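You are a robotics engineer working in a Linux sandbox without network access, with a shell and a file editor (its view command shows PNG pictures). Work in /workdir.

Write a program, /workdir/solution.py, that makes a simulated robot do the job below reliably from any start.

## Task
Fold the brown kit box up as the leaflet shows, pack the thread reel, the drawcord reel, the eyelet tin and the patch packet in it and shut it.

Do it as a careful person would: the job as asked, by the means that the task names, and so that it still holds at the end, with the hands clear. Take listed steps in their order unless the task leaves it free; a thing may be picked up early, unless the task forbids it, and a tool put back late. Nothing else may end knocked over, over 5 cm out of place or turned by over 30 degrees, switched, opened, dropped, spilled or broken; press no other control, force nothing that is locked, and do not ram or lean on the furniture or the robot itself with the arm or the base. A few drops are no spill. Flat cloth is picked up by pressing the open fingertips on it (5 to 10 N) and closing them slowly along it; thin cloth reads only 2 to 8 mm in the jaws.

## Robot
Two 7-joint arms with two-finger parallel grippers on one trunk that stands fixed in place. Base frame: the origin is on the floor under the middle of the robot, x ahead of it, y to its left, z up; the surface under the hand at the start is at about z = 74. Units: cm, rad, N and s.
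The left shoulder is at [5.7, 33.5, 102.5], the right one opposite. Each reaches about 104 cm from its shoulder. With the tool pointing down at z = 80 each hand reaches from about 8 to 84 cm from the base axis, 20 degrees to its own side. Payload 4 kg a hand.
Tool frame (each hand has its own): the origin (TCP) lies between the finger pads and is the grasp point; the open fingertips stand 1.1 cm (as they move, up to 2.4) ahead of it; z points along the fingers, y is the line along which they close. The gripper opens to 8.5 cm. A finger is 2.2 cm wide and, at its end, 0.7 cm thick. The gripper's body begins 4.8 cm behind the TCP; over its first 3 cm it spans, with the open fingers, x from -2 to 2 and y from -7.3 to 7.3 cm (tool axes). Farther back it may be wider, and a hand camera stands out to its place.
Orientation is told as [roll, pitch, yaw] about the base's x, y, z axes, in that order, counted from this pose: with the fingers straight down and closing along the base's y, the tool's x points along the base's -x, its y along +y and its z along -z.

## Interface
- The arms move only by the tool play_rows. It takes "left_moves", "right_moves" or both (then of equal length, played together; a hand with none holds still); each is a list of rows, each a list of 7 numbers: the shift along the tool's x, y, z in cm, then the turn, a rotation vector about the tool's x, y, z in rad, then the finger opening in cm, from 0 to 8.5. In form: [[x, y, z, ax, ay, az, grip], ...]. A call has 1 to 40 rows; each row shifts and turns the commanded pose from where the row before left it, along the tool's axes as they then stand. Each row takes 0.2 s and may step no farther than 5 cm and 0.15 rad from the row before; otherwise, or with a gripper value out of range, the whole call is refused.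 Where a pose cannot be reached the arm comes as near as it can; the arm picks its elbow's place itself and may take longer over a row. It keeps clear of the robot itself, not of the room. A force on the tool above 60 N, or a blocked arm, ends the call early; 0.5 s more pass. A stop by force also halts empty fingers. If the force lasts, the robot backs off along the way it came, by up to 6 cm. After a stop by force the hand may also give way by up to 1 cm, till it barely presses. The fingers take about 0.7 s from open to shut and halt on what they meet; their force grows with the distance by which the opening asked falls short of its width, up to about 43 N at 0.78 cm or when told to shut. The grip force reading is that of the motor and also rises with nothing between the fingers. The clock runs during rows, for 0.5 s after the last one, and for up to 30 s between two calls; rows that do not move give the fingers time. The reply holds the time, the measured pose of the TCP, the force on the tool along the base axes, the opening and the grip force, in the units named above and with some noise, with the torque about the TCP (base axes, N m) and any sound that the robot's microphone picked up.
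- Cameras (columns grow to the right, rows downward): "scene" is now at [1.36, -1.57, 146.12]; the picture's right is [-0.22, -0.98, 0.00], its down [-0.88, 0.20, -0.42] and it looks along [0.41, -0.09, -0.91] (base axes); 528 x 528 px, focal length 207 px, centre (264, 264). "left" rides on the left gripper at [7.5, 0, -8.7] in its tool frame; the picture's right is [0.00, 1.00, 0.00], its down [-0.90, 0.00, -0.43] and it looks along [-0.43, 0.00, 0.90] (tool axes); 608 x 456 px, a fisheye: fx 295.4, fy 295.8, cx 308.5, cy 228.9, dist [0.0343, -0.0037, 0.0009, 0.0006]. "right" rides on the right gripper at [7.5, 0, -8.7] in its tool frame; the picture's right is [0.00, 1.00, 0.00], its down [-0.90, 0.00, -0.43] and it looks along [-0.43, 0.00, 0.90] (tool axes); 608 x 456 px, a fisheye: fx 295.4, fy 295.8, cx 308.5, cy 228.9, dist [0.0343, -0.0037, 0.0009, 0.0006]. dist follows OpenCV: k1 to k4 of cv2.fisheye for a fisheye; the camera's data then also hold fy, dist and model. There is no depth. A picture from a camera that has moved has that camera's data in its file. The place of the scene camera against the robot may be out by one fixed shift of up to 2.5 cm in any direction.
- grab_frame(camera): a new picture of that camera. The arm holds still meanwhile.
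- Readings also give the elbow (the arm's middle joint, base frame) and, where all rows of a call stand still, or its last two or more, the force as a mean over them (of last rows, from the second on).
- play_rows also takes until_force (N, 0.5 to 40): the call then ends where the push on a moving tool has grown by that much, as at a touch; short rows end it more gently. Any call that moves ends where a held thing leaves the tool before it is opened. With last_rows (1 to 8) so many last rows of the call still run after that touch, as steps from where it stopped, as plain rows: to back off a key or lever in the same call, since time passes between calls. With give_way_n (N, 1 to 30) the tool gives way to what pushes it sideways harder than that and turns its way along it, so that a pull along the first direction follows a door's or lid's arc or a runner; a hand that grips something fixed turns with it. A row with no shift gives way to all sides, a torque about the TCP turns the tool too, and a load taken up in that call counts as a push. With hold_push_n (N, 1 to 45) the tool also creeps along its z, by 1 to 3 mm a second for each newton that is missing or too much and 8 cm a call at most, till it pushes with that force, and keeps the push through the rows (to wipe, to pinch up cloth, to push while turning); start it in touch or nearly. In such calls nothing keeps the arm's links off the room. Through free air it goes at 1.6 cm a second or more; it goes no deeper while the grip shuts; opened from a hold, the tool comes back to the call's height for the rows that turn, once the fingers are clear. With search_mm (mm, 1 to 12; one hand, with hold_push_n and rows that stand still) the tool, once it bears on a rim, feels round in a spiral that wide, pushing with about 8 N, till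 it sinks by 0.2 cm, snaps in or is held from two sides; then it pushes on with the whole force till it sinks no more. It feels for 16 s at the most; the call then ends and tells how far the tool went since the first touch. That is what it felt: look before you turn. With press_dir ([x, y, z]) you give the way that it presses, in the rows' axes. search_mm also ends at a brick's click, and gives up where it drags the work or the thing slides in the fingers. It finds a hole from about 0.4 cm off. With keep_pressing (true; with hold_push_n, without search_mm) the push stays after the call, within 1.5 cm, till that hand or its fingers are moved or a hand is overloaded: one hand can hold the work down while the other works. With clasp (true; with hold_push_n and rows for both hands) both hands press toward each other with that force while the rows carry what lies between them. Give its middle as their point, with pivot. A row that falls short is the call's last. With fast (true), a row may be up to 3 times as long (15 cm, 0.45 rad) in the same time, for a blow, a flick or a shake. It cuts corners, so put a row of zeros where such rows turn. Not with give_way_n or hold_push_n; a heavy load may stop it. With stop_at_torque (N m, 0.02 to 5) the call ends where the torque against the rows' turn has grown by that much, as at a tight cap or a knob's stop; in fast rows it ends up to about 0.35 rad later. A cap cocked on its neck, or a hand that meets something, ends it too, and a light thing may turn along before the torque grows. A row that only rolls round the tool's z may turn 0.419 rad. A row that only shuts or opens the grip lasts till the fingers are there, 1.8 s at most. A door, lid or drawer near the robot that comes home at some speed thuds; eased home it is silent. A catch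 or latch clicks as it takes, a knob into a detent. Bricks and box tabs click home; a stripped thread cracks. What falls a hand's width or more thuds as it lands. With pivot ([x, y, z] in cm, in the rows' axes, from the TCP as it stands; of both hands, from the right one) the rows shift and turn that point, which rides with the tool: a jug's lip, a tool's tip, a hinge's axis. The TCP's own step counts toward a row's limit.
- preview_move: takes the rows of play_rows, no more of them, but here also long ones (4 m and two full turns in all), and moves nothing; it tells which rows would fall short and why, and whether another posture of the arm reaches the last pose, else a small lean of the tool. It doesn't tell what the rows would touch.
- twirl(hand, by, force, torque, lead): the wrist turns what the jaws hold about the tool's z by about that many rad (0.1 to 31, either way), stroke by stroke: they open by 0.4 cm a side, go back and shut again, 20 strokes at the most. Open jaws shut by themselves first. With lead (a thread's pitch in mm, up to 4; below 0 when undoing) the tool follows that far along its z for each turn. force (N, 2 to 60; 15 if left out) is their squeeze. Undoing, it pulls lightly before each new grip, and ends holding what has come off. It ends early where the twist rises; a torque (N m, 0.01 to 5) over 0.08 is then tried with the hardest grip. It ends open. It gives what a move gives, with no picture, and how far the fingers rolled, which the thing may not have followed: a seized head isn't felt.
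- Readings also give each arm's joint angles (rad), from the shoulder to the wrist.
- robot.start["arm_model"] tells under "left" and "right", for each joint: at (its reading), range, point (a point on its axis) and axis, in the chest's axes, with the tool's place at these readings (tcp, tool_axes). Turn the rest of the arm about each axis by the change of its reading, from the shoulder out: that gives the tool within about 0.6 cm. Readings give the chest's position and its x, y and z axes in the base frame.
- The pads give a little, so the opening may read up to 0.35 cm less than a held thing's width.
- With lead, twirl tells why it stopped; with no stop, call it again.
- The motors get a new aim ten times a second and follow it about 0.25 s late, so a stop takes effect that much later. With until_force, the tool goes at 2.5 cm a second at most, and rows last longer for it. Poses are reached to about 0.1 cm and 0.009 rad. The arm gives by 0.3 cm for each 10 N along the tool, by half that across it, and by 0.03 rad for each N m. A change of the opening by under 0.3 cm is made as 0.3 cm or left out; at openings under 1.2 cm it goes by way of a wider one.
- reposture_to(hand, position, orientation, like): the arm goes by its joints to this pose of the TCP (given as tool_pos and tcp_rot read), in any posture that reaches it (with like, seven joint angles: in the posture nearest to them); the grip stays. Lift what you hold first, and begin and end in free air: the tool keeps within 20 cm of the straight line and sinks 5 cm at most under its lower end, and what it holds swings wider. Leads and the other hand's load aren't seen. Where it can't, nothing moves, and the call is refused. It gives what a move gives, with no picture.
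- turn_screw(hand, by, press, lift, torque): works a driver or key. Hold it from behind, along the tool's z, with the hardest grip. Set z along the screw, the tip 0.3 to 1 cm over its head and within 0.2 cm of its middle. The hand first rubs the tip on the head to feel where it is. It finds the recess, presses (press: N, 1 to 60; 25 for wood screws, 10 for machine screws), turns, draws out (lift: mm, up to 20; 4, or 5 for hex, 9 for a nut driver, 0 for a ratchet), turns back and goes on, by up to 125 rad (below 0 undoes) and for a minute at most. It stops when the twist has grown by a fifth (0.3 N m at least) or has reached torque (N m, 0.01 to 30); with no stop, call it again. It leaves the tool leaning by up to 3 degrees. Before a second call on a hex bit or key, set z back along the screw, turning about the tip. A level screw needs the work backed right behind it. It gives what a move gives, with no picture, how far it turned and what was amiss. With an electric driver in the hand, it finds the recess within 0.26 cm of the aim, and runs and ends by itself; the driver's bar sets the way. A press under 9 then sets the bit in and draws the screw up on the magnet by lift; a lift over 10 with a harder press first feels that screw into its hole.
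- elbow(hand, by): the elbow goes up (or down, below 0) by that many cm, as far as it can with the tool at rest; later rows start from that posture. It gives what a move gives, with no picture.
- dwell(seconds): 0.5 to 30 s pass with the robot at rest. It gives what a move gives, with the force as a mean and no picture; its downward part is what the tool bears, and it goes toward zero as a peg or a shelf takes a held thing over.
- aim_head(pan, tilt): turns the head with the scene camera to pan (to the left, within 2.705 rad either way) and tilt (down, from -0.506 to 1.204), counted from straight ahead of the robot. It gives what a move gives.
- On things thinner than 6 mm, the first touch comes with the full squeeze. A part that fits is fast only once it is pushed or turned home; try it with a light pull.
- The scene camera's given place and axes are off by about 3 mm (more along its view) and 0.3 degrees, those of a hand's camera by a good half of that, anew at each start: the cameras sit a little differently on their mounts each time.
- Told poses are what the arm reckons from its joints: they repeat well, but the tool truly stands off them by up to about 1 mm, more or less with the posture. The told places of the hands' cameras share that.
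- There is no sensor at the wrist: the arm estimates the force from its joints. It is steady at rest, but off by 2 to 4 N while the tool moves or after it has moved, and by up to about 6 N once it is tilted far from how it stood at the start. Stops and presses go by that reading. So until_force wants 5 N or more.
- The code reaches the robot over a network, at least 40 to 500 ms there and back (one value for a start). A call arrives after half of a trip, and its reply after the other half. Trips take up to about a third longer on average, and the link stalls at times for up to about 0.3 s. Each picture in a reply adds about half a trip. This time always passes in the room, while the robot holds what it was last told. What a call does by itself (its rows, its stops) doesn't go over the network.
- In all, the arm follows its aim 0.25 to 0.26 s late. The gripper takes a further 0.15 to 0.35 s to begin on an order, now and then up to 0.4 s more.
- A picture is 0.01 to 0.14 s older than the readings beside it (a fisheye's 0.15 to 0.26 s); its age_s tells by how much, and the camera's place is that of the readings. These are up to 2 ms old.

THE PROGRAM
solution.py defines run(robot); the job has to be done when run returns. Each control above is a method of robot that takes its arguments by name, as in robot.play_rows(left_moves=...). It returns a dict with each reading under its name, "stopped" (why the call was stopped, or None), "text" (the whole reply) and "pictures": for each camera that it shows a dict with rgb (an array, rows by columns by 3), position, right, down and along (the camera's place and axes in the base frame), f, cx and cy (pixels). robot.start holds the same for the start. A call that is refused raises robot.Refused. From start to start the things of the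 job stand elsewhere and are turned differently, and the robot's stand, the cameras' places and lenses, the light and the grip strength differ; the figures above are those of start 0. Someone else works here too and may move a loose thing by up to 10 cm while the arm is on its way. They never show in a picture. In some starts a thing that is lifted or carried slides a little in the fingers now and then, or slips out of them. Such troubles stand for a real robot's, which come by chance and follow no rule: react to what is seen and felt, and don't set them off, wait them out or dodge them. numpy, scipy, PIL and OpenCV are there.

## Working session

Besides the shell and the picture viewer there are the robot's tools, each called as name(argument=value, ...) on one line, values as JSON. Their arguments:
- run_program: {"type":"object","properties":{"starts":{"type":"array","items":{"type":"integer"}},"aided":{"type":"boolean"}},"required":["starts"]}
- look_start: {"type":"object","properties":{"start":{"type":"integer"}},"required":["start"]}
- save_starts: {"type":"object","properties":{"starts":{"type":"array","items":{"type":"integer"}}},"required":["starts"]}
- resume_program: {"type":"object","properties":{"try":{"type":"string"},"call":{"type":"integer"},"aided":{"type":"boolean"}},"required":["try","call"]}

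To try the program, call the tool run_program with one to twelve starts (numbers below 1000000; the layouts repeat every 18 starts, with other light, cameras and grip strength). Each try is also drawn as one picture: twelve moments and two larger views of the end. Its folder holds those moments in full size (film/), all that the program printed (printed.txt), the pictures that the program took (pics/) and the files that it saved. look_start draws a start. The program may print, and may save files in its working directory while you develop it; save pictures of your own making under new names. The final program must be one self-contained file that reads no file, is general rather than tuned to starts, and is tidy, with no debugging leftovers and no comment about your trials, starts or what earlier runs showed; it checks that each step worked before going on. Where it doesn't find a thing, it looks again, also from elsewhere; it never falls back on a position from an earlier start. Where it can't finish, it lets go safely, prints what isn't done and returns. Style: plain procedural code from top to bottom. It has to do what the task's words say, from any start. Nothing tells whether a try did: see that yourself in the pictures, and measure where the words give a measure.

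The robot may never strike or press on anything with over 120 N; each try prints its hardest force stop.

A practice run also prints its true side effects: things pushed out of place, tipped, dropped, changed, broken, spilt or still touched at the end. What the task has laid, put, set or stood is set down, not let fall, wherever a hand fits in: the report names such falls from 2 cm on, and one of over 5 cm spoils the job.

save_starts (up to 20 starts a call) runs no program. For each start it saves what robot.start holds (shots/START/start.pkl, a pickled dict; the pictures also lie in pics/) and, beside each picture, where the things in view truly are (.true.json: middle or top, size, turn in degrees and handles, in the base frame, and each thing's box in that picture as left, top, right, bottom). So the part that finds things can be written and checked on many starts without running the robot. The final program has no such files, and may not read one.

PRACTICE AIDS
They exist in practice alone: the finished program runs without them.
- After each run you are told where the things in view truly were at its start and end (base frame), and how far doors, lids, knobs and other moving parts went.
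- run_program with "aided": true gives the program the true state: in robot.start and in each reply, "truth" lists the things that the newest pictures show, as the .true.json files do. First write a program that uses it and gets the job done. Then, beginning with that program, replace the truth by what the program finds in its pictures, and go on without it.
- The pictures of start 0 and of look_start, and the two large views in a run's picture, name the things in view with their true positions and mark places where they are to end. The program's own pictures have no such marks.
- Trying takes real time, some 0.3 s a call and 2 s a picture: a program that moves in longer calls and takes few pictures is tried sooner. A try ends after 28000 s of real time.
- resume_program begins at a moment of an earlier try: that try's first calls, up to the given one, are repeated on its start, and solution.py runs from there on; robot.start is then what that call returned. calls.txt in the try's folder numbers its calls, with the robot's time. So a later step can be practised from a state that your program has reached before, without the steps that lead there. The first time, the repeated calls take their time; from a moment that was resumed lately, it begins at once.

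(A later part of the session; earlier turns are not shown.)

View /workdir/pics/m.png

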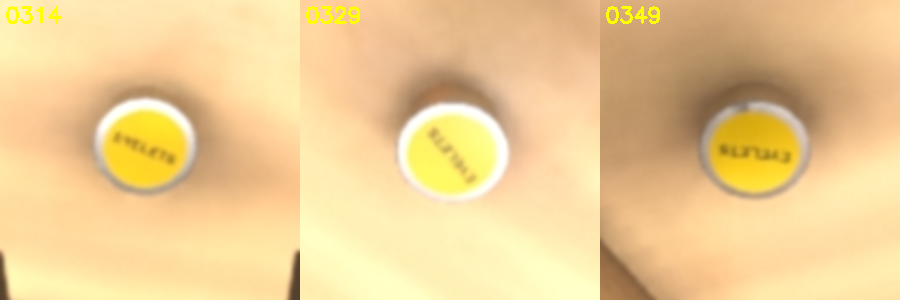

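```bash
cd /workdir; wc -l src/*.py; cat src/a_head.py src/b_arm.py src/c_move.py
```

```text
   80 src/a_head.py
  154 src/b_arm.py
  174 src/c_move.py
   80 src/d_box.py
   60 src/e1_see.py
   49 src/e2_things.py
  184 src/e3_track.py
  111 src/e4_find.py
  434 src/f_fold.py
  103 src/g_pack.py
   59 src/h_run.py
 1488 total
"""Fold the kit box up as its leaflet shows, pack the four sewing things in it and shut it.

Lengths are in cm, angles in degrees unless they are joint angles. The box frame has its origin on
the table under the middle of the box's floor, with Y toward the front wall and Z up.
"""
import cv2
import numpy as np
from scipy.ndimage import gaussian_filter
from scipy.spatial import cKDTree
from scipy.spatial.transform import Rotation

HANDS = ("left", "right")
UP = np.array([0.0, 0.0, 1.0])
TOOL_DOWN = np.diag([-1.0, 1.0, -1.0])

# The things to pack: width, length and height.
THINGS = {"patch packet": (3.4, 5.0, 2.2), "thread reel": (3.0, 3.0, 3.2),
          "drawcord reel": (4.4, 4.4, 2.4), "eyelet tin": (3.9, 3.9, 2.0)}

# What the program knows at the moment: the last readings, the aims of the hands, the things seen.
world = {}


class Failed(Exception):
    """A step could not be done."""


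# ---------------------------------------------------------------------------- geometry

def turn(axis, degrees):
    return Rotation.from_rotvec(np.radians(degrees) * np.asarray(axis, float)).as_matrix()


def unit(v):
    return np.asarray(v, float) / np.linalg.norm(v, axis=-1, keepdims=True)


def cos(degrees):
    return np.cos(np.radians(degrees))


def sin(degrees):
    return np.sin(np.radians(degrees))


def box_axes(box=None):
    return turn(UP, (world["box"] if box is None else box)[2])


def from_box(points, box=None):
    """Box frame to base frame; a box pose is (x, y, yaw)."""
    box = world["box"] if box is None else box
    return np.asarray(points, float) @ box_axes(box).T + [box[0], box[1], world["table"]]


def to_box(points):
    return (np.asarray(points, float) - from_box([0, 0, 0])) @ box_axes()


def attitude(camera_side, lean_x=0.0, lean_y=0.0):
    """Tool axes with the fingers down, the hand camera toward the given bearing, and the wrist
    leaning toward +X and +Y by the given angles."""
    return turn([1, 0, 0], -lean_y) @ turn([0, 1, 0], lean_x) @ turn(UP, camera_side - 180) @ TOOL_DOWN


def tip_reach(opening):
    """How far the fingertips stand ahead of the TCP."""
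    return float(np.interp(opening, [0, 2, 4, 6, 7.3, 8.5], [2.43, 2.45, 2.28, 1.92, 1.55, 1.11]))


def tip_pose(point, axes, opening=0.0, spot=(0, 0, 0)):
    """The pose that puts a spot of the fingers (tool axes, from the middle of the tips) on a point.
    Point and axes are in the box frame; a pose is (TCP, tool axes, opening) in the base frame."""
    axes = box_axes() @ axes
    return from_box(point) - axes @ (np.asarray(spot, float) + UP * tip_reach(opening)), axes, opening


def shifted(pose, by, opening=None):
    return pose[0] + np.asarray(by, float), pose[1], pose[2] if opening is None else opening


# ---------------------------------------------------------------------------- model of the arms

def other(hand):
    return HANDS[hand == "left"]


def outward(hand):
    """The sign of y on this hand's side."""
    return 1 if hand == "left" else -1


def joints(hand):
    return np.array(world["now"][hand + "_joint angles"], float)


def forward(hand, q):
    """For each row of joint angles: the joints' points and axes, the TCP and the tool axes."""
    model = world["arms"][hand]
    axes, shift = np.tile(world["chest axes"], (len(q), 1, 1)), np.tile(world["chest"], (len(q), 1))
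    points, directions = [], []
    for j in range(7):
        point = axes @ model["point"][j] + shift
        direction = axes @ unit(model["axis"][j])
        step = Rotation.from_rotvec(direction * (q[:, j:j + 1] - model["at"][j])).as_matrix()
        axes, shift = step @ axes, np.einsum("nij,nj->ni", step, shift - point) + point
        points.append(point)
        directions.append(direction)
    tool_axes = axes @ np.array(model["tool_axes"]).T
    return np.stack(points, 1), np.stack(directions, 1), axes @ model["tcp"] + shift, tool_axes


def shoulder_of(hand):
    return forward(hand, joints(hand)[None])[0][0, 1]


def inverse(hand, tcp, axes, swing, q=None):
    """Joint angles for each pose, with the elbow up and swung sideways by `swing` cm.
    Also tells by how much each pose is missed."""
    shoulder = shoulder_of(hand)
    reach = tcp - 31.0 * axes[:, :, 2] - shoulder
    sideways = unit(np.cross(UP, reach))
    if q is None:
        q = np.tile([0.0, 0.4, 0.0, 1.6, 0.0, 1.1, 0.0], (len(tcp), 1))
        for j, now, wanted in ((0, lambda f: f[0][:, 5] - shoulder, reach), (6, lambda f: f[3][:, :, 0], axes[:, :, 0])):
            found = forward(hand, q)
            axis, start = found[1][:, j], now(found)
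            start = start - axis * (start * axis).sum(1, keepdims=True)
            q[:, j] += np.arctan2((np.cross(start, wanted) * axis).sum(1), (start * wanted).sum(1))
    for _ in range(25):
        points, directions, got, got_axes = forward(hand, q)
        error = np.hstack([tcp - got, 25 * Rotation.from_matrix(axes @ got_axes.transpose(0, 2, 1)).as_rotvec(),
                           0.3 * (swing - ((points[:, 3] - shoulder) * sideways).sum(1))[:, None]])
        if np.abs(error).max() < 0.02:
            break
        elbow = (np.cross(directions, points[:, 3:4] - points) * sideways[:, None]).sum(2) * (np.arange(7) < 3)
        slope = np.concatenate([np.cross(directions, got[:, None] - points), 25 * directions, 0.3 * elbow[..., None]], 2)
        step = np.linalg.solve(slope @ slope.transpose(0, 2, 1) + 2.0 * np.eye(7), slope @ error[..., None])[..., 0]
        q = q + step * np.minimum(1, 0.4 / (np.abs(step).max(1, keepdims=True) + 1e-9))
    return q, np.linalg.norm(error[:, :6], axis=1)


def hand_balls(opening):
    """Balls (x, y, z, radius in the tool frame) that cover the gripper and its cameras."""
    half, tip = opening / 2, tip_reach(opening)
    balls = [[0, 0, -7.5, 3.0], [0, 0, -12.5, 4.4], [0, 0, -17.5, 4.4], [-3.8, 0, -10.1, 2.8], [7.9, 0, -9.7, 2.4],
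             [5, 0, -11.3, 1.5], [6, 0, -16, 2.7], [6, 3, -16, 2.5], [6, -3, -16, 2.5]]
    for side in (1, -1):
        balls += [[0, side * (half + 0.4), tip - 0.9, 1.2], [0, side * (half + 0.5), tip - 2.7, 1.3],
                  [0, side * (half + 1.6), tip - 5.0, 1.9], [0, side * (3.6 + 0.6 * half), tip - 7.0, 2.0],
                  [0, side * (5.0 + 0.35 * half), -6.3 - 0.45 * half, 2.0]]
    return np.array(balls, float)


def arm_balls(hand, q, opening):
    """For each row of joint angles, the middles of the balls that cover arm and hand; and their radii."""
    points, _, tcp, axes = forward(hand, q)
    local = hand_balls(opening)
    middles, radii = [tcp[:, None] + local[:, :3] @ axes.transpose(0, 2, 1)], [local[:, 3]]
    for a, b, sizes in ((0, 1, [6.5, 6.5]), (1, 3, [8.5, 7.5, 6.5, 6.5, 6.5, 7.5, 8.5]),
                        (3, 5, [8.5, 7.0, 6.0, 6.0, 6.5, 7.5]), (5, 6, [7.5, 6.0, 5.0])):
        share = np.linspace(0, 1 if b < 6 else 0.6, len(sizes))[None, :, None]
        middles.append(points[:, a:a + 1] * (1 - share) + points[:, b:b + 1] * share)
        radii.append(sizes)
    return np.concatenate(middles, 1), np.concatenate(radii)


def room_gap(middles, radii):
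    """The least gap between the balls and the leaflet, the robot's mast or the things on the table."""
    gaps = [np.hypot(middles[..., 0] + 3, middles[..., 1]) - 9.0 - radii]
    if "leaflet" in world:
        foot, axes, size = world["leaflet"]
        local = (middles - foot) @ axes
        gaps.append(np.linalg.norm(local - np.clip(local, size[0], size[1]), axis=-1) - radii)
    for name, (place, _) in world["things"].items():
        if name != world["fetching"]:
            width, length, height = THINGS[name]
            gaps.append(np.hypot(np.maximum(np.linalg.norm(middles[..., :2] - place[:2], axis=-1) - length / 2, 0),
                                 np.maximum(middles[..., 2] - world["table"] - height, 0)) - radii)
    return np.min(gaps, axis=(0, -1))


def postures(hand, options):
    """Work out each option, a list of poses, with several swings of the elbow. Gives, for each such
    way, the option's number, the joint angles at its first pose, the balls that it sweeps with their
    radii, and its margin in cm to the ends of the joints and to the room."""
    swings = np.array([0.0, 12.0, -12.0])
    index, swing = np.repeat(np.arange(len(options)), len(swings)), np.tile(swings, len(options))
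    limits = np.array(world["arms"][hand]["range"])
    limits[3, 0] = 0.45
    q, first, margin, swept, sizes = None, None, np.full(len(index), 9.0), [], []
    for k in range(len(options[0])):
        tcp, axes = (np.array([options[i][k][part] for i in index]) for part in (0, 1))
        q, missed = inverse(hand, tcp, axes, swing, q)
        if first is None:
            first = q = (q + np.pi) % (2 * np.pi) - np.pi
        middles, radii = arm_balls(hand, q, options[0][k][2])
        to_limit = 15 * np.minimum(np.minimum(q - limits[:, 0], limits[:, 1] - q).min(1), q[:, 5] * np.sign(first[:, 5]) - 0.1)
        margin = np.min([margin, to_limit, room_gap(middles, radii), np.where(missed > 0.3, -missed, 9.0)], axis=0)
        swept.append(middles)
        sizes.append(radii)
    return index, first, np.concatenate(swept, 1), np.concatenate(sizes), margin - 0.02 * np.abs(swing)


def ball_gap(middles, radii, other_middles, other_radii):
    """The least gap between each set of balls and one other set."""
    squares = (middles ** 2).sum(-1)[..., None] + (other_middles ** 2).sum(-1) - 2 * middles @ other_middles.T
    return (np.sqrt(np.maximum(squares, 0)) - radii[:, None] - other_radii).min((-1, -2))


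def best_way(hand, options, enough=3.0):
    """The option with the most room beside the other arm as it stands; among those with enough
    room the earliest. Gives its number, its first joint angles and its margin."""
    index, q, middles, radii, margin = postures(hand, options)
    beside, sizes = arm_balls(other(hand), joints(other(hand))[None], world["aim"][other(hand)][2])
    margin = np.minimum(margin, ball_gap(middles, radii, beside[0], sizes))
    best = np.argmax(np.minimum(margin, enough) + 0.01 * margin - 0.3 * index / len(options))
    return index[best], q[best], margin[best]


def best_pair(hand, options, other_options, enough=3.0):
    """Like best_way, for the options of one hand together with those of the other."""
    ways = postures(hand, options), postures(other(hand), other_options)
    merit = [np.minimum(w[4], enough) - w[0] / (w[0].max() + 1) for w in ways]
    mine, theirs = np.argsort(-merit[0])[:20], np.argsort(-merit[1])[:400]
    best = None
    for i in mine:
        gap = ball_gap(ways[1][2][theirs], ways[1][3], ways[0][2][i], ways[0][3])
        margin = np.minimum(np.minimum(ways[0][4][i], ways[1][4][theirs]), gap)
        score = 2 * np.minimum(margin, 1.2) + 0.01 * margin + 0.5 * (merit[0][i] + merit[1][theirs])
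        j = theirs[np.argmax(score)]
        if best is None or score.max() > best[0]:
            best = score.max(), (ways[0][0][i], ways[0][1][i]), (ways[1][0][j], ways[1][1][j]), margin[np.argmax(score)]
    return best[1:]

# ---------------------------------------------------------------------------- moving

def call(control, **arguments):
    reply = getattr(world["robot"], control)(**arguments)
    if "left_tool_pos" in reply:
        world["now"] = reply
    world["clicks"] += str(reply.get("heard", "")).count("click")
    return reply


def measured(hand):
    now = world["now"]
    axes = Rotation.from_euler("xyz", now[hand + "_tcp_rot"]).as_matrix() @ TOOL_DOWN
    return np.array(now[hand + "_tool_pos"], float), axes, now[hand + "_opening"]


def aim(hand):
    return world["aim"][hand]


def aim_where_it_is(hand):
    world["aim"][hand] = measured(hand)[:2] + (aim(hand)[2],)


def force(hand):
    return np.array(world["now"][hand + "_force"], float)


def is_holding(hand):
    return aim(hand)[2] > 1 and measured(hand)[2] > aim(hand)[2] + 0.12 and world["now"][hand + "_grasp_force"] > 3


def fingertips(hand):
    tcp, axes, opening = measured(hand)
    return tcp + axes[:, 2] * tip_reach(opening)


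def move_hands(paths, step=3.0, rest=0, must_reach=True, **options):
    """Take each hand through its poses in straight lines, all in step, then stand still for `rest` rows.
    True if the move was ended by a touch that was asked for, or by the card's edge leaving a finger."""
    passed = {hand: [aim(hand)] for hand in paths}
    rows = {hand: [] for hand in paths}
    for goals in zip(*paths.values()):
        legs = [(goal[0] - way[-1][0], Rotation.from_matrix(way[-1][1].T @ goal[1]).as_rotvec(), goal[2])
                for goal, way in zip(goals, passed.values())]
        count = int(np.ceil(max(max(np.linalg.norm(shift) / step, np.linalg.norm(spin) / 0.12, 1e-3) for shift, spin, _ in legs)))
        for hand, (shift, spin, opening) in zip(paths, legs):
            for _ in range(count):
                tcp, axes, _ = passed[hand][-1]
                rows[hand].append([float(v) for v in (*(axes.T @ shift / count), *(spin / count), opening)])
                passed[hand].append((tcp + shift / count, axes @ Rotation.from_rotvec(spin / count).as_matrix(), opening))
    for hand in paths:
        rows[hand] += [[0.0] * 6 + rows[hand][-1][6:]] * rest
    for first in range(0, len(rows[hand]), 40):
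        reply = call("play_rows", **{hand + "_moves": rows[hand][first:first + 40] for hand in paths}, **options)
        short = "out of reach" in reply["text"]
        for hand in paths:
            world["aim"][hand] = passed[hand][:first + 41][-1]
        for hand in HANDS:
            if reply["stopped"] or hand in paths and (short or "hold_push_n" in options):
                aim_where_it_is(hand)
        if "as much as was asked" in str(reply["stopped"]) or "left the tool" in str(reply["stopped"]) and not world["fetching"]:
            return True
        if reply["stopped"] or short and must_reach:
            raise Failed(reply["stopped"] or "a hand could not reach its place")
    return False


def move(hand, *poses, **options):
    return move_hands({hand: poses}, **options)


def set_opening(hand, opening):
    if abs(aim(hand)[2] - opening) > 0.01:
        move(hand, shifted(aim(hand), 0, opening), rest=2)


def rise(hand, height):
    """Go straight up until the fingertips are this high over the table."""
    missing = world["table"] + height - fingertips(hand)[2]
    if missing > 0.5:
        slack = measured(hand)[0], *aim(hand)[1:]
        move(hand, slack, shifted(slack, UP * missing), must_reach=False)


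def sweep_gap(hand, start, end, opening):
    """The least gap to the table's things, the room and the other arm while the joints go from start to end."""
    q = start + np.linspace(0, 1, 14)[:, None] * (end - start)
    middles, radii = arm_balls(hand, q, opening)
    beside, sizes = arm_balls(other(hand), joints(other(hand))[None], aim(other(hand))[2])
    gaps = np.minimum(room_gap(middles, radii), ball_gap(middles, radii, beside[0], sizes))
    gaps = np.minimum(gaps, (middles[..., 2] - radii).min(1) - world["table"] - 5.5)
    if "box" in world:
        card = from_box(raised_points())
        gaps = np.minimum(gaps, ball_gap(middles, radii, card, np.full(len(card), 1.0)))
    return gaps.min() - min(0.0, gaps[0] - 1.5, gaps[-1] - 1.5)


def home_pose(hand):
    return np.array([42.0, 40.0 * outward(hand), world["table"] + 34.0]), attitude(0.0), 0.0


def travel(hand, pose, q):
    """Go through free air to a pose, in the posture q, by a detour if the direct way is too tight."""
    opening = min(aim(hand)[2], pose[2])
    set_opening(hand, opening)
    here, stops = measured(hand), []
    for via in (shifted(here, 12 * UP), shifted(pose, 12 * UP), shifted(here, 24 * UP), shifted(pose, 24 * UP), home_pose(hand)):
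        _, found, _, _, margin = postures(hand, [[via]])
        if margin.max() > 0:
            stops.append((via, found[margin.argmax()]))

    def merit(way):
        passed = [joints(hand)] + [like for _, like in way]
        return min(1.4, *(sweep_gap(hand, a, b, opening) for a, b in zip(passed, passed[1:]))) - 0.1 * len(way)

    ways = [[(pose, q)]] + [[a, (pose, q)] for a in stops] + [[a, b, (pose, q)] for a in stops for b in stops if a is not b]
    for _ in range(4):
        way = ways[0] if merit(ways[0]) > 1.25 else max(ways, key=merit)
        ways = [each for each in ways if each is not way] or ways
        try:
            for via, like in way:
                reply = call("reposture_to", hand=hand, position=via[0].tolist(), like=like.tolist(),
                             orientation=Rotation.from_matrix(via[1] @ TOOL_DOWN).as_euler("xyz").tolist())
                world["aim"][hand] = (via[0], via[1], opening)
                if reply["stopped"]:
                    aim_where_it_is(hand)
                    raise Failed(reply["stopped"])
        except world["robot"].Refused:
            continue
        return set_opening(hand, pose[2])
    raise Failed(f"the {hand} arm found no way to its place")


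def go_to(hand, options):
    """Go to the first pose of the option that has the most room. Gives that option's number."""
    number, q, margin = best_way(hand, options)
    if margin < 0:
        park(other(hand))
        number, q, margin = best_way(hand, options)
    if margin < 0:
        raise Failed(f"there is no room for the {hand} hand")
    rise(hand, 11.0)
    travel(hand, options[number][0], q)
    return number


def park(hand):
    """Take the hand up and out to its own side."""
    rise(hand, 12.0)
    pose = home_pose(hand)
    if np.linalg.norm(measured(hand)[0] - pose[0]) > 3:
        travel(hand, pose, best_way(hand, [[pose]])[1])


def press_down(hand, newtons, brace=(0, 0, 0)):
    """Press down, a little slanted toward `brace` (box frame), and leave the push on.
    The arm is the spring: the farther it reaches out, the softer it is."""
    brace = box_axes() @ brace
    reach = np.linalg.norm((measured(hand)[0] - shoulder_of(hand))[:2])
    for _ in range(6):
        felt, (tcp, axes, opening), there = force(hand), aim(hand), measured(hand)[0]
        goal = tcp - UP * (newtons - felt[2]) * reach / 1100
        if felt[2] > 0.4 * newtons:
            goal = goal + brace * np.clip((0.2 * felt[2] + felt @ brace) / 16, -0.45, 0.45)
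        goal = there + (goal - there) * min(1.0, 3.0 / np.linalg.norm(goal - there))
        if np.linalg.norm(goal - tcp) < 0.17:
            return
        move(hand, (goal, axes, opening), step=0.6, rest=2)


def wait(seconds):
    call("dwell", seconds=seconds)
```

```bash
cd /workdir; cat src/d_box.py src/f_fold.py
```

```text
# ---------------------------------------------------------------------------- model of the box

X, Y = np.eye(3)[:2]
MIDDLE = 0.15  # height of the middle of the flat board, where the creases turn


def both_halves(half):
    return half + [(-x, y) for x, y in reversed(half)]


# Each panel: the panel it hangs on, the way it points when flat, and its outline on the flat blank,
# which begins and ends on its crease. Near and far are as the robot sees them.
PANELS = {
    "floor": (None, Y, both_halves([(7.65, -8.15), (7.65, 8.15)])),
    "front wall": ("floor", Y, both_halves([(7.75, 8.15), (7.75, 13.25)])),
    "wall top": ("front wall", Y, both_halves([(7.3, 13.25), (7.3, 13.95)])),
    "inner wall": ("wall top", Y, both_halves([(7.3, 13.95), (7.3, 18.7), (5.9, 18.7), (5.8, 19.1), (2.3, 19.1), (2.2, 18.7)])),
    "back wall": ("floor", -Y, both_halves([(7.75, -8.15), (7.75, -13.29)])),
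    "lid": ("back wall", -Y, both_halves([(7.25, -13.29), (7.25, -28.56)])),
    "flap": ("lid", -Y, both_halves([(6.6, -28.56), (6.35, -30.6), (5.6, -32.8)])),
}
for name, sign in (("near", -1), ("far", 1)):
    PANELS[name + " side"] = ("floor", sign * X, [(sign * x, y) for x, y in ((7.65, -7.82), (12.75, -7.82), (12.75, 7.82), (7.65, 7.82))])
    PANELS[name + " wing"] = ("lid", sign * X, [(sign * x, y) for x, y in (
        (7.25, -13.8), (9.0, -14.8), (10.4, -16.6), (11.35, -18.8), (11.35, -26.5), (7.25, -27.7))])
    for part, end in ((" front ear", 1), (" back ear", -1)):
        PANELS[name + part] = (name + " side", end * Y, [(sign * x, end * y) for x, y in (
            (7.9, 7.82), (7.9, 13.65), (11.5, 13.65), (12.5, 11.8), (12.5, 7.82))])


def crease_of(name):
    """The middle of a panel's crease on the flat blank."""
    outline = PANELS[name][2]
    return np.array([*np.add(outline[0], outline[-1]) / 2, MIDDLE])


def placings(angles):
    """For each panel, the axes and the shift that take it from the flat blank to its place in the box frame.
    The floor's angle is how far the tray is tipped up about the back wall's crease."""
    spin, hinge = turn(X, angles["floor"]), crease_of("back wall")
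    placed = {"floor": (spin, hinge - spin @ hinge)}
    for name, (parent, flat, _) in PANELS.items():
        if parent:
            (axes, shift), hinge = placed[parent], crease_of(name)
            spin = turn(np.cross(flat, UP), angles[name])
            placed[name] = axes @ spin, axes @ (hinge - spin @ hinge) + shift
    return placed


def hinge_of(name, along=0.0):
    """A point of a panel's crease, `along` from its middle, the way the panel points when it is
    unfolded and the way it swings first, all in the box frame."""
    parent, flat, _ = PANELS[name]
    axes, shift = placings(world["angles"])[parent]
    return axes @ (crease_of(name) + along * np.abs(np.cross(flat, UP))) + shift, axes @ flat, axes @ UP


def tipped(points, angle):
    """Points of the box frame, turned about the back wall's crease."""
    hinge = crease_of("back wall")
    return (np.asarray(points, float) - hinge) @ turn(X, angle).T + hinge


def card_points(angles=None):
    """Points all over the box, in the box frame."""
    points = []
    for name, (axes, shift) in placings(angles or world["angles"]).items():
        outline = np.array([[*corner, MIDDLE] for corner in PANELS[name][2]])
        rim = np.concatenate([np.linspace(a, b, int(np.linalg.norm(b - a) / 1.5) + 1, endpoint=False)
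                              for a, b in zip(outline, np.roll(outline, -1, 0))])
        inner = [(share * rim + (1 - share) * rim.mean(0))[::skip] for share, skip in ((0.65, 2), (0.3, 4))]
        points.append(np.concatenate([rim, *inner]) @ axes.T + shift)
    return np.concatenate(points)


def raised_points(angles=None):
    points = card_points(angles)
    return np.concatenate([points[points[:, 2] > 1.0], [-50 * UP]])


# ---------------------------------------------------------------------------- hands at the card

SHUT_FINGERS = np.array([[x, y * side, z] for x in (-1.1, 1.1) for side in (-1, 1)
                         for y, z in ((0.55, 0), (1.25, -0.6), (1.25, -3.0))])


def against(point, normal, axes, gap=0.0):
    """The pose in which the shut fingers lie against a panel, at a point of its middle plane."""
    return tip_pose(point + normal * (MIDDLE + gap - (SHUT_FINGERS @ axes.T @ normal).min()), axes)


def on_face(hinge, angle, radius, axes, gap=0.0):
    """The fingers against the outer face of a panel that stands at `angle`, `radius` from its crease."""
    crease, flat, first = hinge
    return against(crease + radius * (flat * cos(angle) + first * sin(angle)), flat * sin(angle) - first * cos(angle), axes, gap)


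def on_edge(hinge, angle, length, axes):
    """The back of the upright fingers against the edge of a rising panel."""
    crease, flat, _ = hinge
    return tip_pose(crease + flat * (length * cos(angle) + 1.3) + UP * max(0.15, length * sin(angle) - 1.8), axes)


def lid_slope():
    """How steeply the back wall rises from the table."""
    return max(0.0, world["angles"]["back wall"] - world["angles"]["floor"])


def holding_path(spot, axes):
    """From above down to a spot of the card; a spot on the raised lid is taken down with it."""
    if spot[1] < -8.15 and lid_slope() > 10:
        path = [tip_pose(tipped([*spot, 1.3], -a), axes) for a in np.linspace(lid_slope() + 5, 0, 5)]
        return [shifted(path[0], 5 * UP), *path]
    return [tip_pose([*spot, z], axes) for z in (12.0, 1.3)]


def holds_for(hand, spots, card, upright=False):
    """Ways to set the shut fingers on a spot that has the table under it, leaning to the hand's own side, clear of the given card."""
    leans = [(0, 0)] * upright + [(0, 25), (0, 15), (0, 35), (20, 15), (-20, 15), (20, 25), (-20, 25), (20, 35), (-20, 35), (0, 45), (-20, 45), (20, 45)]
    all_axes = [attitude(side, lean_x, lean_y * outward(hand)) for lean_x, lean_y in leans for side in (0, 90, 180, 270)]
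    spots = [spot for spot in spots if (from_box([*spot, 0]) - world["edge"][0]) @ world["edge"][1] > 2.0]
    balls = hand_balls(0.0)

    def is_clear(spot, axes):
        middles = (balls[:, :3] - UP * tip_reach(0)) @ axes.T + [*spot, 0.4]
        return ball_gap(middles, balls[:, 3], card, np.zeros(len(card))) > 0.2

    holds = [(spot, axes) for spot in spots for axes in all_axes if is_clear(spot, axes)]
    if not holds:
        raise Failed("there is no spot at which to hold the box")
    return holds


def make_way(hand, q):
    """Park the other hand if it stands where this one is to go, or in its way."""
    beside, sizes = arm_balls(other(hand), joints(other(hand))[None], aim(other(hand))[2])
    if ball_gap(*arm_balls(hand, q[None], 0.0), beside[0], sizes)[0] < 3 or sweep_gap(hand, joints(hand), q, 0.0) < 0:
        park(other(hand))


def take_places(hand, options, spots, newtons, brace=(0, 0, 0), card=None):
    """The other hand holds the card down at one of the spots, and this one goes to the first pose of
    the option that has the most room beside it. Gives that option's number."""
    holder = other(hand)
    holds = holds_for(holder, spots, raised_points() if card is None else card)
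    (number, q), (hold, hold_q), margin = best_pair(hand, options, [holding_path(*each) for each in holds])
    if margin < 0:
        raise Failed("there is no room for both hands at the box")
    for each in HANDS:
        rise(each, 12.0)
    make_way(holder, hold_q)
    travel(holder, holding_path(*holds[hold])[0], hold_q)
    look(holder, *["floor"] * bool(world["angles"]["back wall"] > 20))
    move(holder, *holding_path(*holds[hold]), step=2.0)
    press_down(holder, newtons, brace)
    if holds[hold][0][1] < -8.15:
        world["angles"]["floor"] = world["angles"]["back wall"]
    travel(hand, options[number][0], q)
    return number


def pad_at(hinge, out, height, axes):
    """The fingers a little open, with the pad of the outer one facing a crease from `out` away."""
    crease, flat, _ = hinge
    axes = turn(np.cross(UP, flat), 5.5) @ axes
    return tip_pose(crease * [1, 1, 0] + flat * out + UP * height, axes, 5.0, (0, 2.5 * np.sign(flat @ axes[:, 1]), 0))


def scoop(hand, hinge, length, axes, squeeze, top):
    """Lift a flat panel by its edge: a finger's pad, pressed on the table, pushes against the edge and
    goes up along its arc. True if the panel came along."""
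    def at(out, height):
        return pad_at(hinge, out, height, axes)

    move(hand, at(length + 0.8, 3.0), at(length + 0.8, 0.7))
    move(hand, at(length + 0.8, -0.25), step=0.3, rest=2)
    floor = measured(hand)[0][2] - at(0, 0)[0][2]
    if (fingertips(hand) + 2.5 * box_axes() @ hinge[1] - world["edge"][0]) @ world["edge"][1] < 0:
        floor = max(floor, 0.26)
    arc = [at((length - squeeze) * cos(a), (length - squeeze / 2) * sin(a) + floor) for a in np.linspace(0, top, 16)[1:]]
    move(hand, at(length + 0.8, floor - 0.2), at(length - squeeze, floor - 0.2), step=0.5, rest=2)
    move(hand, *arc[:5], rest=2)
    lifted = force(hand) @ box_axes() @ hinge[1] > 6
    move(hand, *arc[5:], rest=3)
    move(hand, at(length + 0.5, length), at(length + 3.5, length + 1.0), step=1.5)
    set_opening(hand, 0.0)
    return lifted


# ---------------------------------------------------------------------------- room to work

# Where each step puts the fingers: hand, X, Y, the least and the most distance from that hand's
# shoulder, and whether the fingers go down to the table's level there.
FINGER_SPOTS = {
    "near side, left hand": [("left", -14.2, 3, 26, 69, True), ("left", -4.3, 3, 26, 70, True)],
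    "near side, right hand": [("right", -14.2, -3, 26, 69, True), ("left", 0, 0, 24, 83, True)],
    "far side, right hand": [("right", 14.2, -3, 26, 69, True), ("left", -7, 2, 24, 78, True)],
    "front ears": [("left", -11.5, 10.5, 20, 76, False), ("left", 11.5, 10.5, 20, 74, False)],
    "back ears": [("right", -11.5, -10.5, 20, 76, False), ("right", 11.5, -10.5, 20, 76, False)],
    "front wall": [("left", 0, 20.5, 26, 69, True), ("left", 0, 6, 26, 64, True)],
    "lid": [("right", -12.8, -25, 26, 69, True), ("right", 12.8, -25, 26, 69, True), ("right", 0, -34.2, 26, 69, True),
            ("left", 0, -19, 24, 83, True), ("left", 0, 11.5, 26, 69, False), ("left", 0, -3, 26, 74, True)],
}


def laid_out(points, boxes):
    """For each box pose, where points of the box frame lie over the table."""
    c, s = cos(boxes[:, 2:]), sin(boxes[:, 2:])
    return np.stack([boxes[:, :1] + c * points[:, 0] - s * points[:, 1], boxes[:, 1:2] + s * points[:, 0] + c * points[:, 1]], -1)


def clearances(places):
    """For places over the table: how far they are inside its edge, from the leaflet, and from the loose things."""
    middle, normal = world["edge"]
    foot, axes, _ = world["leaflet"]
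    along = np.clip((places - foot[:2]) @ axes[:2, 0], -21, 21)
    behind = np.clip((places - foot[:2]) @ unit(axes[:2, 2]), 0, 20)
    nearest = foot[:2] + along[..., None] * axes[:2, 0] + behind[..., None] * unit(axes[:2, 2])
    things = [np.linalg.norm(places - place[:2], axis=-1) - THINGS[name][1] / 2 for name, (place, _) in world["things"].items()]
    return (places - middle[:2]) @ normal[:2], np.linalg.norm(places - nearest, axis=-1), np.min([np.full(places.shape[:-1], 99.0), *things], 0)


def room_for(step, boxes):
    """For each box pose, the margin in cm by which the hands have room for a step.
    Low fingers must be well on the table or well off it, so as not to catch on its edge."""
    spots = FINGER_SPOTS[step]
    places = laid_out(np.array([spot[1:3] for spot in spots], float), boxes)
    inside, to_leaflet, to_things = clearances(places)
    margins = [to_leaflet.min(1) - 2.5, to_things.min(1) - 1.8]
    for k, (hand, _, _, least, most, low) in enumerate(spots):
        reach = np.linalg.norm(places[:, k] - shoulder_of(hand)[:2], axis=1)
        margins += [(reach - least) / 1.5, (most - reach) / 1.5] + [np.abs(inside[:, k] + 1.2) - 2.0, inside[:, k] + 7] * low
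    return np.min(margins, 0)


def best_place(step):
    """The pose near the present one with room for this step and, as far as can be, for the later ones."""
    box, steps = world["box"], list(FINGER_SPOTS)
    covered = np.vstack([[0, 0], [3, -21], card_points()[::2, :2]])
    grid = np.stack(np.meshgrid(np.arange(-12, 12.1, 0.75), np.arange(-18, 18.1, 1.5), np.arange(-15, 21, 3.0)), -1)
    boxes = grid.reshape(-1, 3) + [box[0], box[1], 0]
    score = 4 * np.minimum(room_for(step, boxes), 1.5) - 0.06 * np.linalg.norm((boxes - box) * [1, 1, 0.5], axis=1) - 0.03 * np.abs(boxes[:, 2])
    for later in steps[max(2, steps.index(step) + 1):]:
        score += np.clip(room_for(later, boxes), -4, 1.5) * (0.2 if later == "lid" else 1.0)
    for share in (0.35, 0.7, 1.0):
        inside, to_leaflet, to_things = clearances(laid_out(covered, box + share * (boxes - box)))
        score += 40 * np.minimum(np.minimum(np.minimum(to_leaflet, to_things).min(1) - 2.0 * share, inside[:, :2].min(1) - 8.5 * share), 0)
    return boxes[score.argmax()]


def carried(pose, start, end):
    """A pose that rides along while the box goes from one place to another."""
    spin = turn(UP, end[2] - start[2])
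    return spin @ (pose[0] - from_box([0, 0, 0], start)) + from_box([0, 0, 0], end), spin @ pose[1], pose[2]


def slide_box(goal):
    """Slide the blank over the table with a fingertip on its floor and one on its lid."""
    start, spots = world["box"], {"left": [(0, 3), (4, 3)], "right": [(0, -22), (5, -22), (5, -16)]}
    end = start + (goal - start) * [1.1, 1.1, 1.25]
    holds = {hand: holds_for(hand, spots[hand], raised_points(), True) for hand in HANDS}
    options = {hand: [[*holding_path(*hold), carried(holding_path(*hold)[-1], start, end)] for hold in holds[hand]] for hand in HANDS}
    *chosen, margin = best_pair("left", options["left"], options["right"])
    if margin < 0:
        raise Failed("there is no room to slide the box")
    for hand in HANDS:
        rise(hand, 12.0)
    for hand, (number, q) in zip(HANDS, chosen):
        make_way(hand, q)
        travel(hand, options[hand][number][0], q)
    look("right")
    move_hands({hand: holding_path(*holds[hand][number]) for hand, (number, _) in zip(HANDS, chosen)})
    for hand in HANDS:
        press_down(hand, 9)
    move_hands({hand: [carried(aim(hand), start, box) for box in np.linspace(start, end, 6)[1:]] for hand in HANDS}, step=0.8, rest=2)
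    move_hands({hand: [(measured(hand)[0], *aim(hand)[1:]), shifted(aim(hand), 14 * UP)] for hand in HANDS})
    world["box"] = goal
    if not find_box([take_picture(hand) for hand in HANDS]):
        raise Failed("the box could not be made out")


def make_room(step):
    """Slide the box to a better place for as long as the hands lack room for a step."""
    for _ in range(4):
        room, goal = room_for(step, world["box"][None])[0], best_place(step)
        if room > min(0.3, room_for(step, goal[None])[0] - 0.7):
            return
        slide_box(goal)


# ---------------------------------------------------------------------------- folding

SPRING = 0.64  # the share of a further bend that a crease keeps


def fold_up(name, hand, length, alongs, spots, overbend, wanted):
    """Raise a flat panel and bend it past its place, until it springs back into the wanted range of angles."""
    radius = min(3.4, length - 1.35)
    flat = PANELS[name][1]
    choices = [(along, attitude(side + 90 * abs(flat[0]))) for along in alongs for side in (0, 180)]
    options = []
    for along, axes in choices:
        hinge = crease_of(name) + along * np.abs(np.cross(flat, UP)), flat, UP
        options.append([pad_at(hinge, length + 0.8, height, axes) for height in (12, 0)] +
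                       [on_edge(hinge, 0, length, axes), on_face(hinge, overbend, radius, axes)])
    lying = dict(world["angles"], floor=world["angles"]["back wall"])
    along, axes = choices[take_places(hand, options, spots, 38 if "side" in name else 33, flat, raised_points(lying))]
    squeeze, target, underbend, last = 1.2, np.mean(wanted), np.mean(wanted) - 22, None
    for _ in range(7):
        look(hand, name)
        angle, hinge = world["angles"][name], hinge_of(name, along)
        if wanted[0] - 3 * (last == "in" and overbend >= 174) <= angle <= wanted[1]:
            return
        if angle > 15:
            set_opening(hand, 0.0)
        if angle > wanted[1]:
            underbend -= (last == "out") * min(25, (angle - target) / SPRING)
            back = [on_face((hinge[0], -flat, UP), 180 - a, radius, axes) for a in (angle + 25, angle, underbend)]
            move(hand, shifted(back[0], 6 * UP), *back, step=1.0, rest=2)
            move(hand, back[1], back[0], step=1.0)
            last, world["angles"][name] = "out", target
        elif angle > 15 or scoop(hand, hinge, length, axes, squeeze, 60):
            overbend = min(174, overbend + (last == "in" and angle > target - 25) * (target - angle) / SPRING)
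            rising = [on_edge(hinge, a, length, axes) for a in range(0, 90, 10)]
            bending = [on_face(hinge, a, radius, axes) for a in np.linspace(90, overbend, 9)]
            move(hand, rising[0])
            move(hand, *rising, *bending, step=1.0, rest=2)
            wait(5)
            move(hand, *bending[::-2], shifted(bending[0], 3.5 * box_axes() @ flat), step=1.5)
            last, world["angles"][name] = "in", target
        else:
            squeeze = min(squeeze + 0.3, 1.9)
        rise(hand, 12.0)
    raise Failed(f"the {name} could not be folded")


def fold_side(which):
    sign = -1 if which == "near" else 1
    hand = "left" if which == "near" and world["edge"][0][0] - shoulder_of("right")[0] < 30 else "right"
    make_room(f"{which} side, {hand} hand")
    fold_up(which + " side", hand, 5.1, [y * outward(hand) for y in (1, 3, 5)],
            [(-sign * x, y * outward(hand)) for y in (0, -2) for x in (0, 1.5, 3)], 168.0, (87, 97))
    world["angles"].update({which + " front ear": -30.0, which + " back ear": -30.0})


def fold_ears(which):
    """Swing both ears at one end of the box in, past square, so that they stay about square."""
    hand, end = ("left", 1) if which == "front" else ("right", -1)
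    make_room(which + " ears")
    names = {-1: f"near {which} ear", 1: f"far {which} ear"}

    def path(sign, axes, angles):
        return [on_face(hinge_of(names[sign], -0.8 * sign), a, 3.7, axes) for a in angles]

    # A finger that leans over a fresh ear would tilt the side in and jam the ear on the wall beside it.
    leans = [(0, 0), (0, 10), (0, 20), (0, 30)] + [(10, 0), (-10, 0), (20, 0), (-20, 0)] * (which == "back")
    choices = [attitude(side, lean_x, lean_y * end) for lean_x, lean_y in leans for side in (0, 90, 180, 270)]
    options = [[shifted(path(-1, axes, [-80])[0], 9 * UP), *path(-1, axes, (-80, 0, 100, 160)), *path(1, axes, (160, 0, -80))] for axes in choices]
    axes = choices[take_places(hand, options, [(0, -end * y) for y in (4, 2, 0)], 30)]
    look(hand)
    for sign, name in names.items():
        if world["angles"][name] < 76:
            overbend = 157 if world["angles"][name] < 45 else 168
            start = path(sign, axes, [-80])[0]
            move(hand, shifted(start, 7 * UP), start)
            move(hand, *path(sign, axes, np.linspace(-80, overbend, 16)), step=1.2, rest=2)
            wait(4)
            move(hand, *path(sign, axes, np.linspace(overbend, 65, 8)), step=1.5)
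            rise(hand, 9.0)
            world["angles"][name] = 91.0
    for side in ("near side", "far side") if which == "back" else ():
        nudge = [on_face(hinge_of(side, -5.5), a, 3.4, axes) for a in (60, 97)]
        move(hand, shifted(nudge[0], 6.5 * UP), nudge[0])
        move(hand, nudge[1], step=0.7, rest=2)
        move(hand, nudge[0], shifted(nudge[0], 6.5 * UP), step=2.0)
        world["angles"][side] = 91.5
    camera_to(hand, [0, 18 * end, 24], (90 * end, 45 * end, 135 * end, 0, 180))
    look(hand, *names.values(), "near side", "far side")
    if min(world["angles"][name] for name in names.values()) < 76:
        raise Failed(f"the {which} ears sprang back")


def press_wall_top(hand, axes, pry, lean):
    """The fingertips pry the inner wall flush with a steady force, while their knuckle presses the wall's top
    down until the tabs click, and then a little more. The arm must not be asked to give by more than 3.5 cm."""
    knuckle, seating = (0, 1.3 * np.sign(axes[1, 1]), -3.95), 0
    place = np.array([0, to_box(fingertips(hand))[1] + 1.5 + pry / 16])
    for height in (5.7, 5.2, 4.9, 4.6, 4.3, 4.0, 3.7, 3.4, 3.1, 2.8, 2.55, 2.3, 2.1, 1.9, 1.7):
        pose = tip_pose([*place, height], turn(X, np.interp(height, [3.7, 4.6, 5.2], [lean, 0.7 * lean, 0])) @ axes, 0, knuckle)
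        if seating > 2 or np.linalg.norm(force(hand)) > (46 if seating else 53) and height < 5.7 or np.linalg.norm(pose[0] - measured(hand)[0]) > 3.6:
            return
        move(hand, pose, step=0.1, rest=3)
        seating += world["clicks"] >= 2
        place += np.clip(((force(hand) @ box_axes())[:2] + [0, 7 if seating else pry]) / 18, -0.4, 0.4)
        if np.linalg.norm(force(other(hand))) > 46:
            press_down(other(hand), 37, -Y)


def fold_front():
    """Raise the front wall and roll the inner wall over the ears, down until its tabs click into the floor."""
    hand, parts = "left", ("front wall", "wall top", "inner wall")
    if world["angles"]["front wall"] > 80:
        return
    make_room("front wall")
    hinge, bend = hinge_of("front wall"), 90 if world["angles"]["inner wall"] > 45 else 60

    def rolled(angle, axes):
        top = hinge[0] + 5.1 * UP + 0.7 * (UP * cos(angle / 2) - Y * sin(angle / 2))
        return on_face((top, UP, -Y), angle, 3.3, turn(X, -np.interp(angle, [0, 60, 120, 175], [0, 20, 20, 0])) @ axes)

    def raised(angle, axes):
        spin = turn(X, angle)
        return on_face((hinge[0] + 5.8 * spin @ Y, spin @ Y, spin @ UP), bend, 3.8 - bend / 75, turn(X, -np.interp(angle, [30, 90], [33, 20])) @ axes)

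    def behind(height, axes):
        return tip_pose([0, 19.9, height], turn(X, -15) @ axes)

    inner, choices = (crease_of("inner wall"), Y, UP), [attitude(side) for side in (0, 180)]
    options = [[pad_at(inner, 5.55, 12, axes), pad_at(inner, 5.55, 0, axes), behind(1.3, axes), raised(60, axes),
                rolled(100, axes), rolled(150, axes), tip_pose([0, 6.6, 1.2], turn(X, 6.5) @ axes)] for axes in choices]
    axes = choices[take_places(hand, options, [(0, -y) for y in (4, 3, 2)], 40, Y)]
    look(hand)

    # The inner wall's crease is worked soft first: were the wall top to give before it, the tabs would jam on the floor.
    if sum(world["angles"][part] for part in parts) < 20:
        if not any(scoop(hand, inner, 4.75, axes, squeeze, 75) for squeeze in (1.2, 1.5, 1.8)):
            raise Failed("the front wall could not be lifted")
    world["angles"].update(zip(parts, (55.0, 20.0, 80.0)))
    move(hand, behind(6, axes), behind(1.3, axes))
    press_down(other(hand), 37, -Y)
    move(hand, *[raised(a, axes) for a in range(0, 91, 10)], *[rolled(a, axes) for a in range(bend + 15, 151, 15)], step=1.0, rest=2)

    world["clicks"] = 0
    for attempt, (pry, lean) in enumerate(((18, 6.5), (15, 7.5), (22, 6.5), (18, 7.5))):
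        try:
            if world["clicks"] < 2:
                press_down(other(hand), 37, -Y)
                if attempt == 0:
                    move(hand, tip_pose([0, 5.6, 2.3], axes), tip_pose([0, 6.3, 2.2], axes), step=0.3, rest=3)
                press_wall_top(hand, axes, pry, lean)
        except Failed as trouble:
            print(f"Pressing the inner wall home: {trouble}")
    move(hand, tip_pose([0, to_box(fingertips(hand))[1], 2.2], axes), step=0.3, rest=2)
    move(hand, tip_pose([0, 4.5, 2.4], axes), step=0.5)
    rise(hand, 12.0)
    if world["clicks"] == 0:
        raise Failed("the inner wall's tabs did not click in")
    world["angles"].update(zip(parts, (90.0, 92.0, 87.0)))


def raise_back():
    """Crease the back wall: it is held down while the tray is tipped up against it. The tray then
    stays tipped, with the lid flat on the table."""
    hand = "left"
    make_room("lid")

    def pushing(angle, axes, gap):
        return against(tipped([0, 8.15, 2.6], angle), turn(X, angle) @ Y, axes, gap)

    choices = [attitude(side, 0, lean) for lean in (35, 45) for side in (0, 180, 90, 270)]
    options = [[shifted(pushing(0, axes, 2), 10 * UP), *[pushing(a, axes, 0) for a in (0, 45, 93)]] for axes in choices]
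    swept = np.concatenate([raised_points(dict(world["angles"], **{"floor": a, "back wall": a})) for a in (0, 30, 60, 93)])
    axes = choices[take_places(hand, options, [(0, -11.8)], 30, card=swept)]
    look(hand)
    start = world["angles"]["floor"]
    move(hand, pushing(start, axes, 1.5))
    move(hand, pushing(start, axes, -0.5), step=0.5, rest=2)
    move(hand, *[pushing(a, axes, -0.5) for a in np.linspace(start, 93, 20)], step=1.5, rest=2)
    wait(10)
    move(hand, *[pushing(a, axes, -0.5) for a in range(88, 54, -5)], step=1.5, rest=2)
    move(hand, pushing(55, axes, 2), step=0.5, rest=2)
    world["angles"].update({"floor": 41.0, "back wall": 41.0})
    rise(hand, 19.0)
    look(hand, "floor")
    if world["angles"]["back wall"] < 20:
        raise Failed("the back wall could not be raised")


def fold_wing(which):
    sign = -1 if which == "near" else 1
    fold_up(which + " wing", "right", 4.1, (-2.2, -4.2), [(-sign * x, y) for y in (-20, -18, -22) for x in (0, 2, 4)], 162.0, (92, 101))


def fold_flap():
    """The flap is left short of square: its spring against the inner wall is what keeps the lid shut."""
    fold_up("flap", "right", 4.24, (0,), [(0, y) for y in (-20, -18, -22)], 124.0, (62, 76))


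def lower_tray():
    """Push the tipped tray back onto its floor; the back wall and the lid rise behind it."""
    hand = "right"
    rise("left", 17.0)
    park("left")
    rise(hand, 24.0)
    start = world["angles"]["floor"]

    def pushing(angle, axes):
        return tip_pose(tipped([0, -1, 0.7], angle), axes)

    choices = [attitude(side, 0, -15) for side in (0, 180)]
    axes = choices[go_to(hand, [[shifted(pushing(start + 8, axes), 14 * UP), pushing(start + 8, axes), pushing(0, axes)] for axes in choices])]
    look(hand, "floor")
    start = world["angles"]["floor"]
    if start > 5:
        move(hand, shifted(pushing(start + 10, axes), 8 * UP), pushing(start + 10, axes))
        move(hand, *[pushing(a, axes) for a in np.linspace(start + 5, 0, 10)], step=0.6, rest=3)
        world["angles"]["floor"] = 0.0
        rise(hand, 24.0)
        look(hand, "floor")
    if world["angles"]["floor"] > 5:
        raise Failed("the tray could not be set back on its floor")
    park(hand)
```

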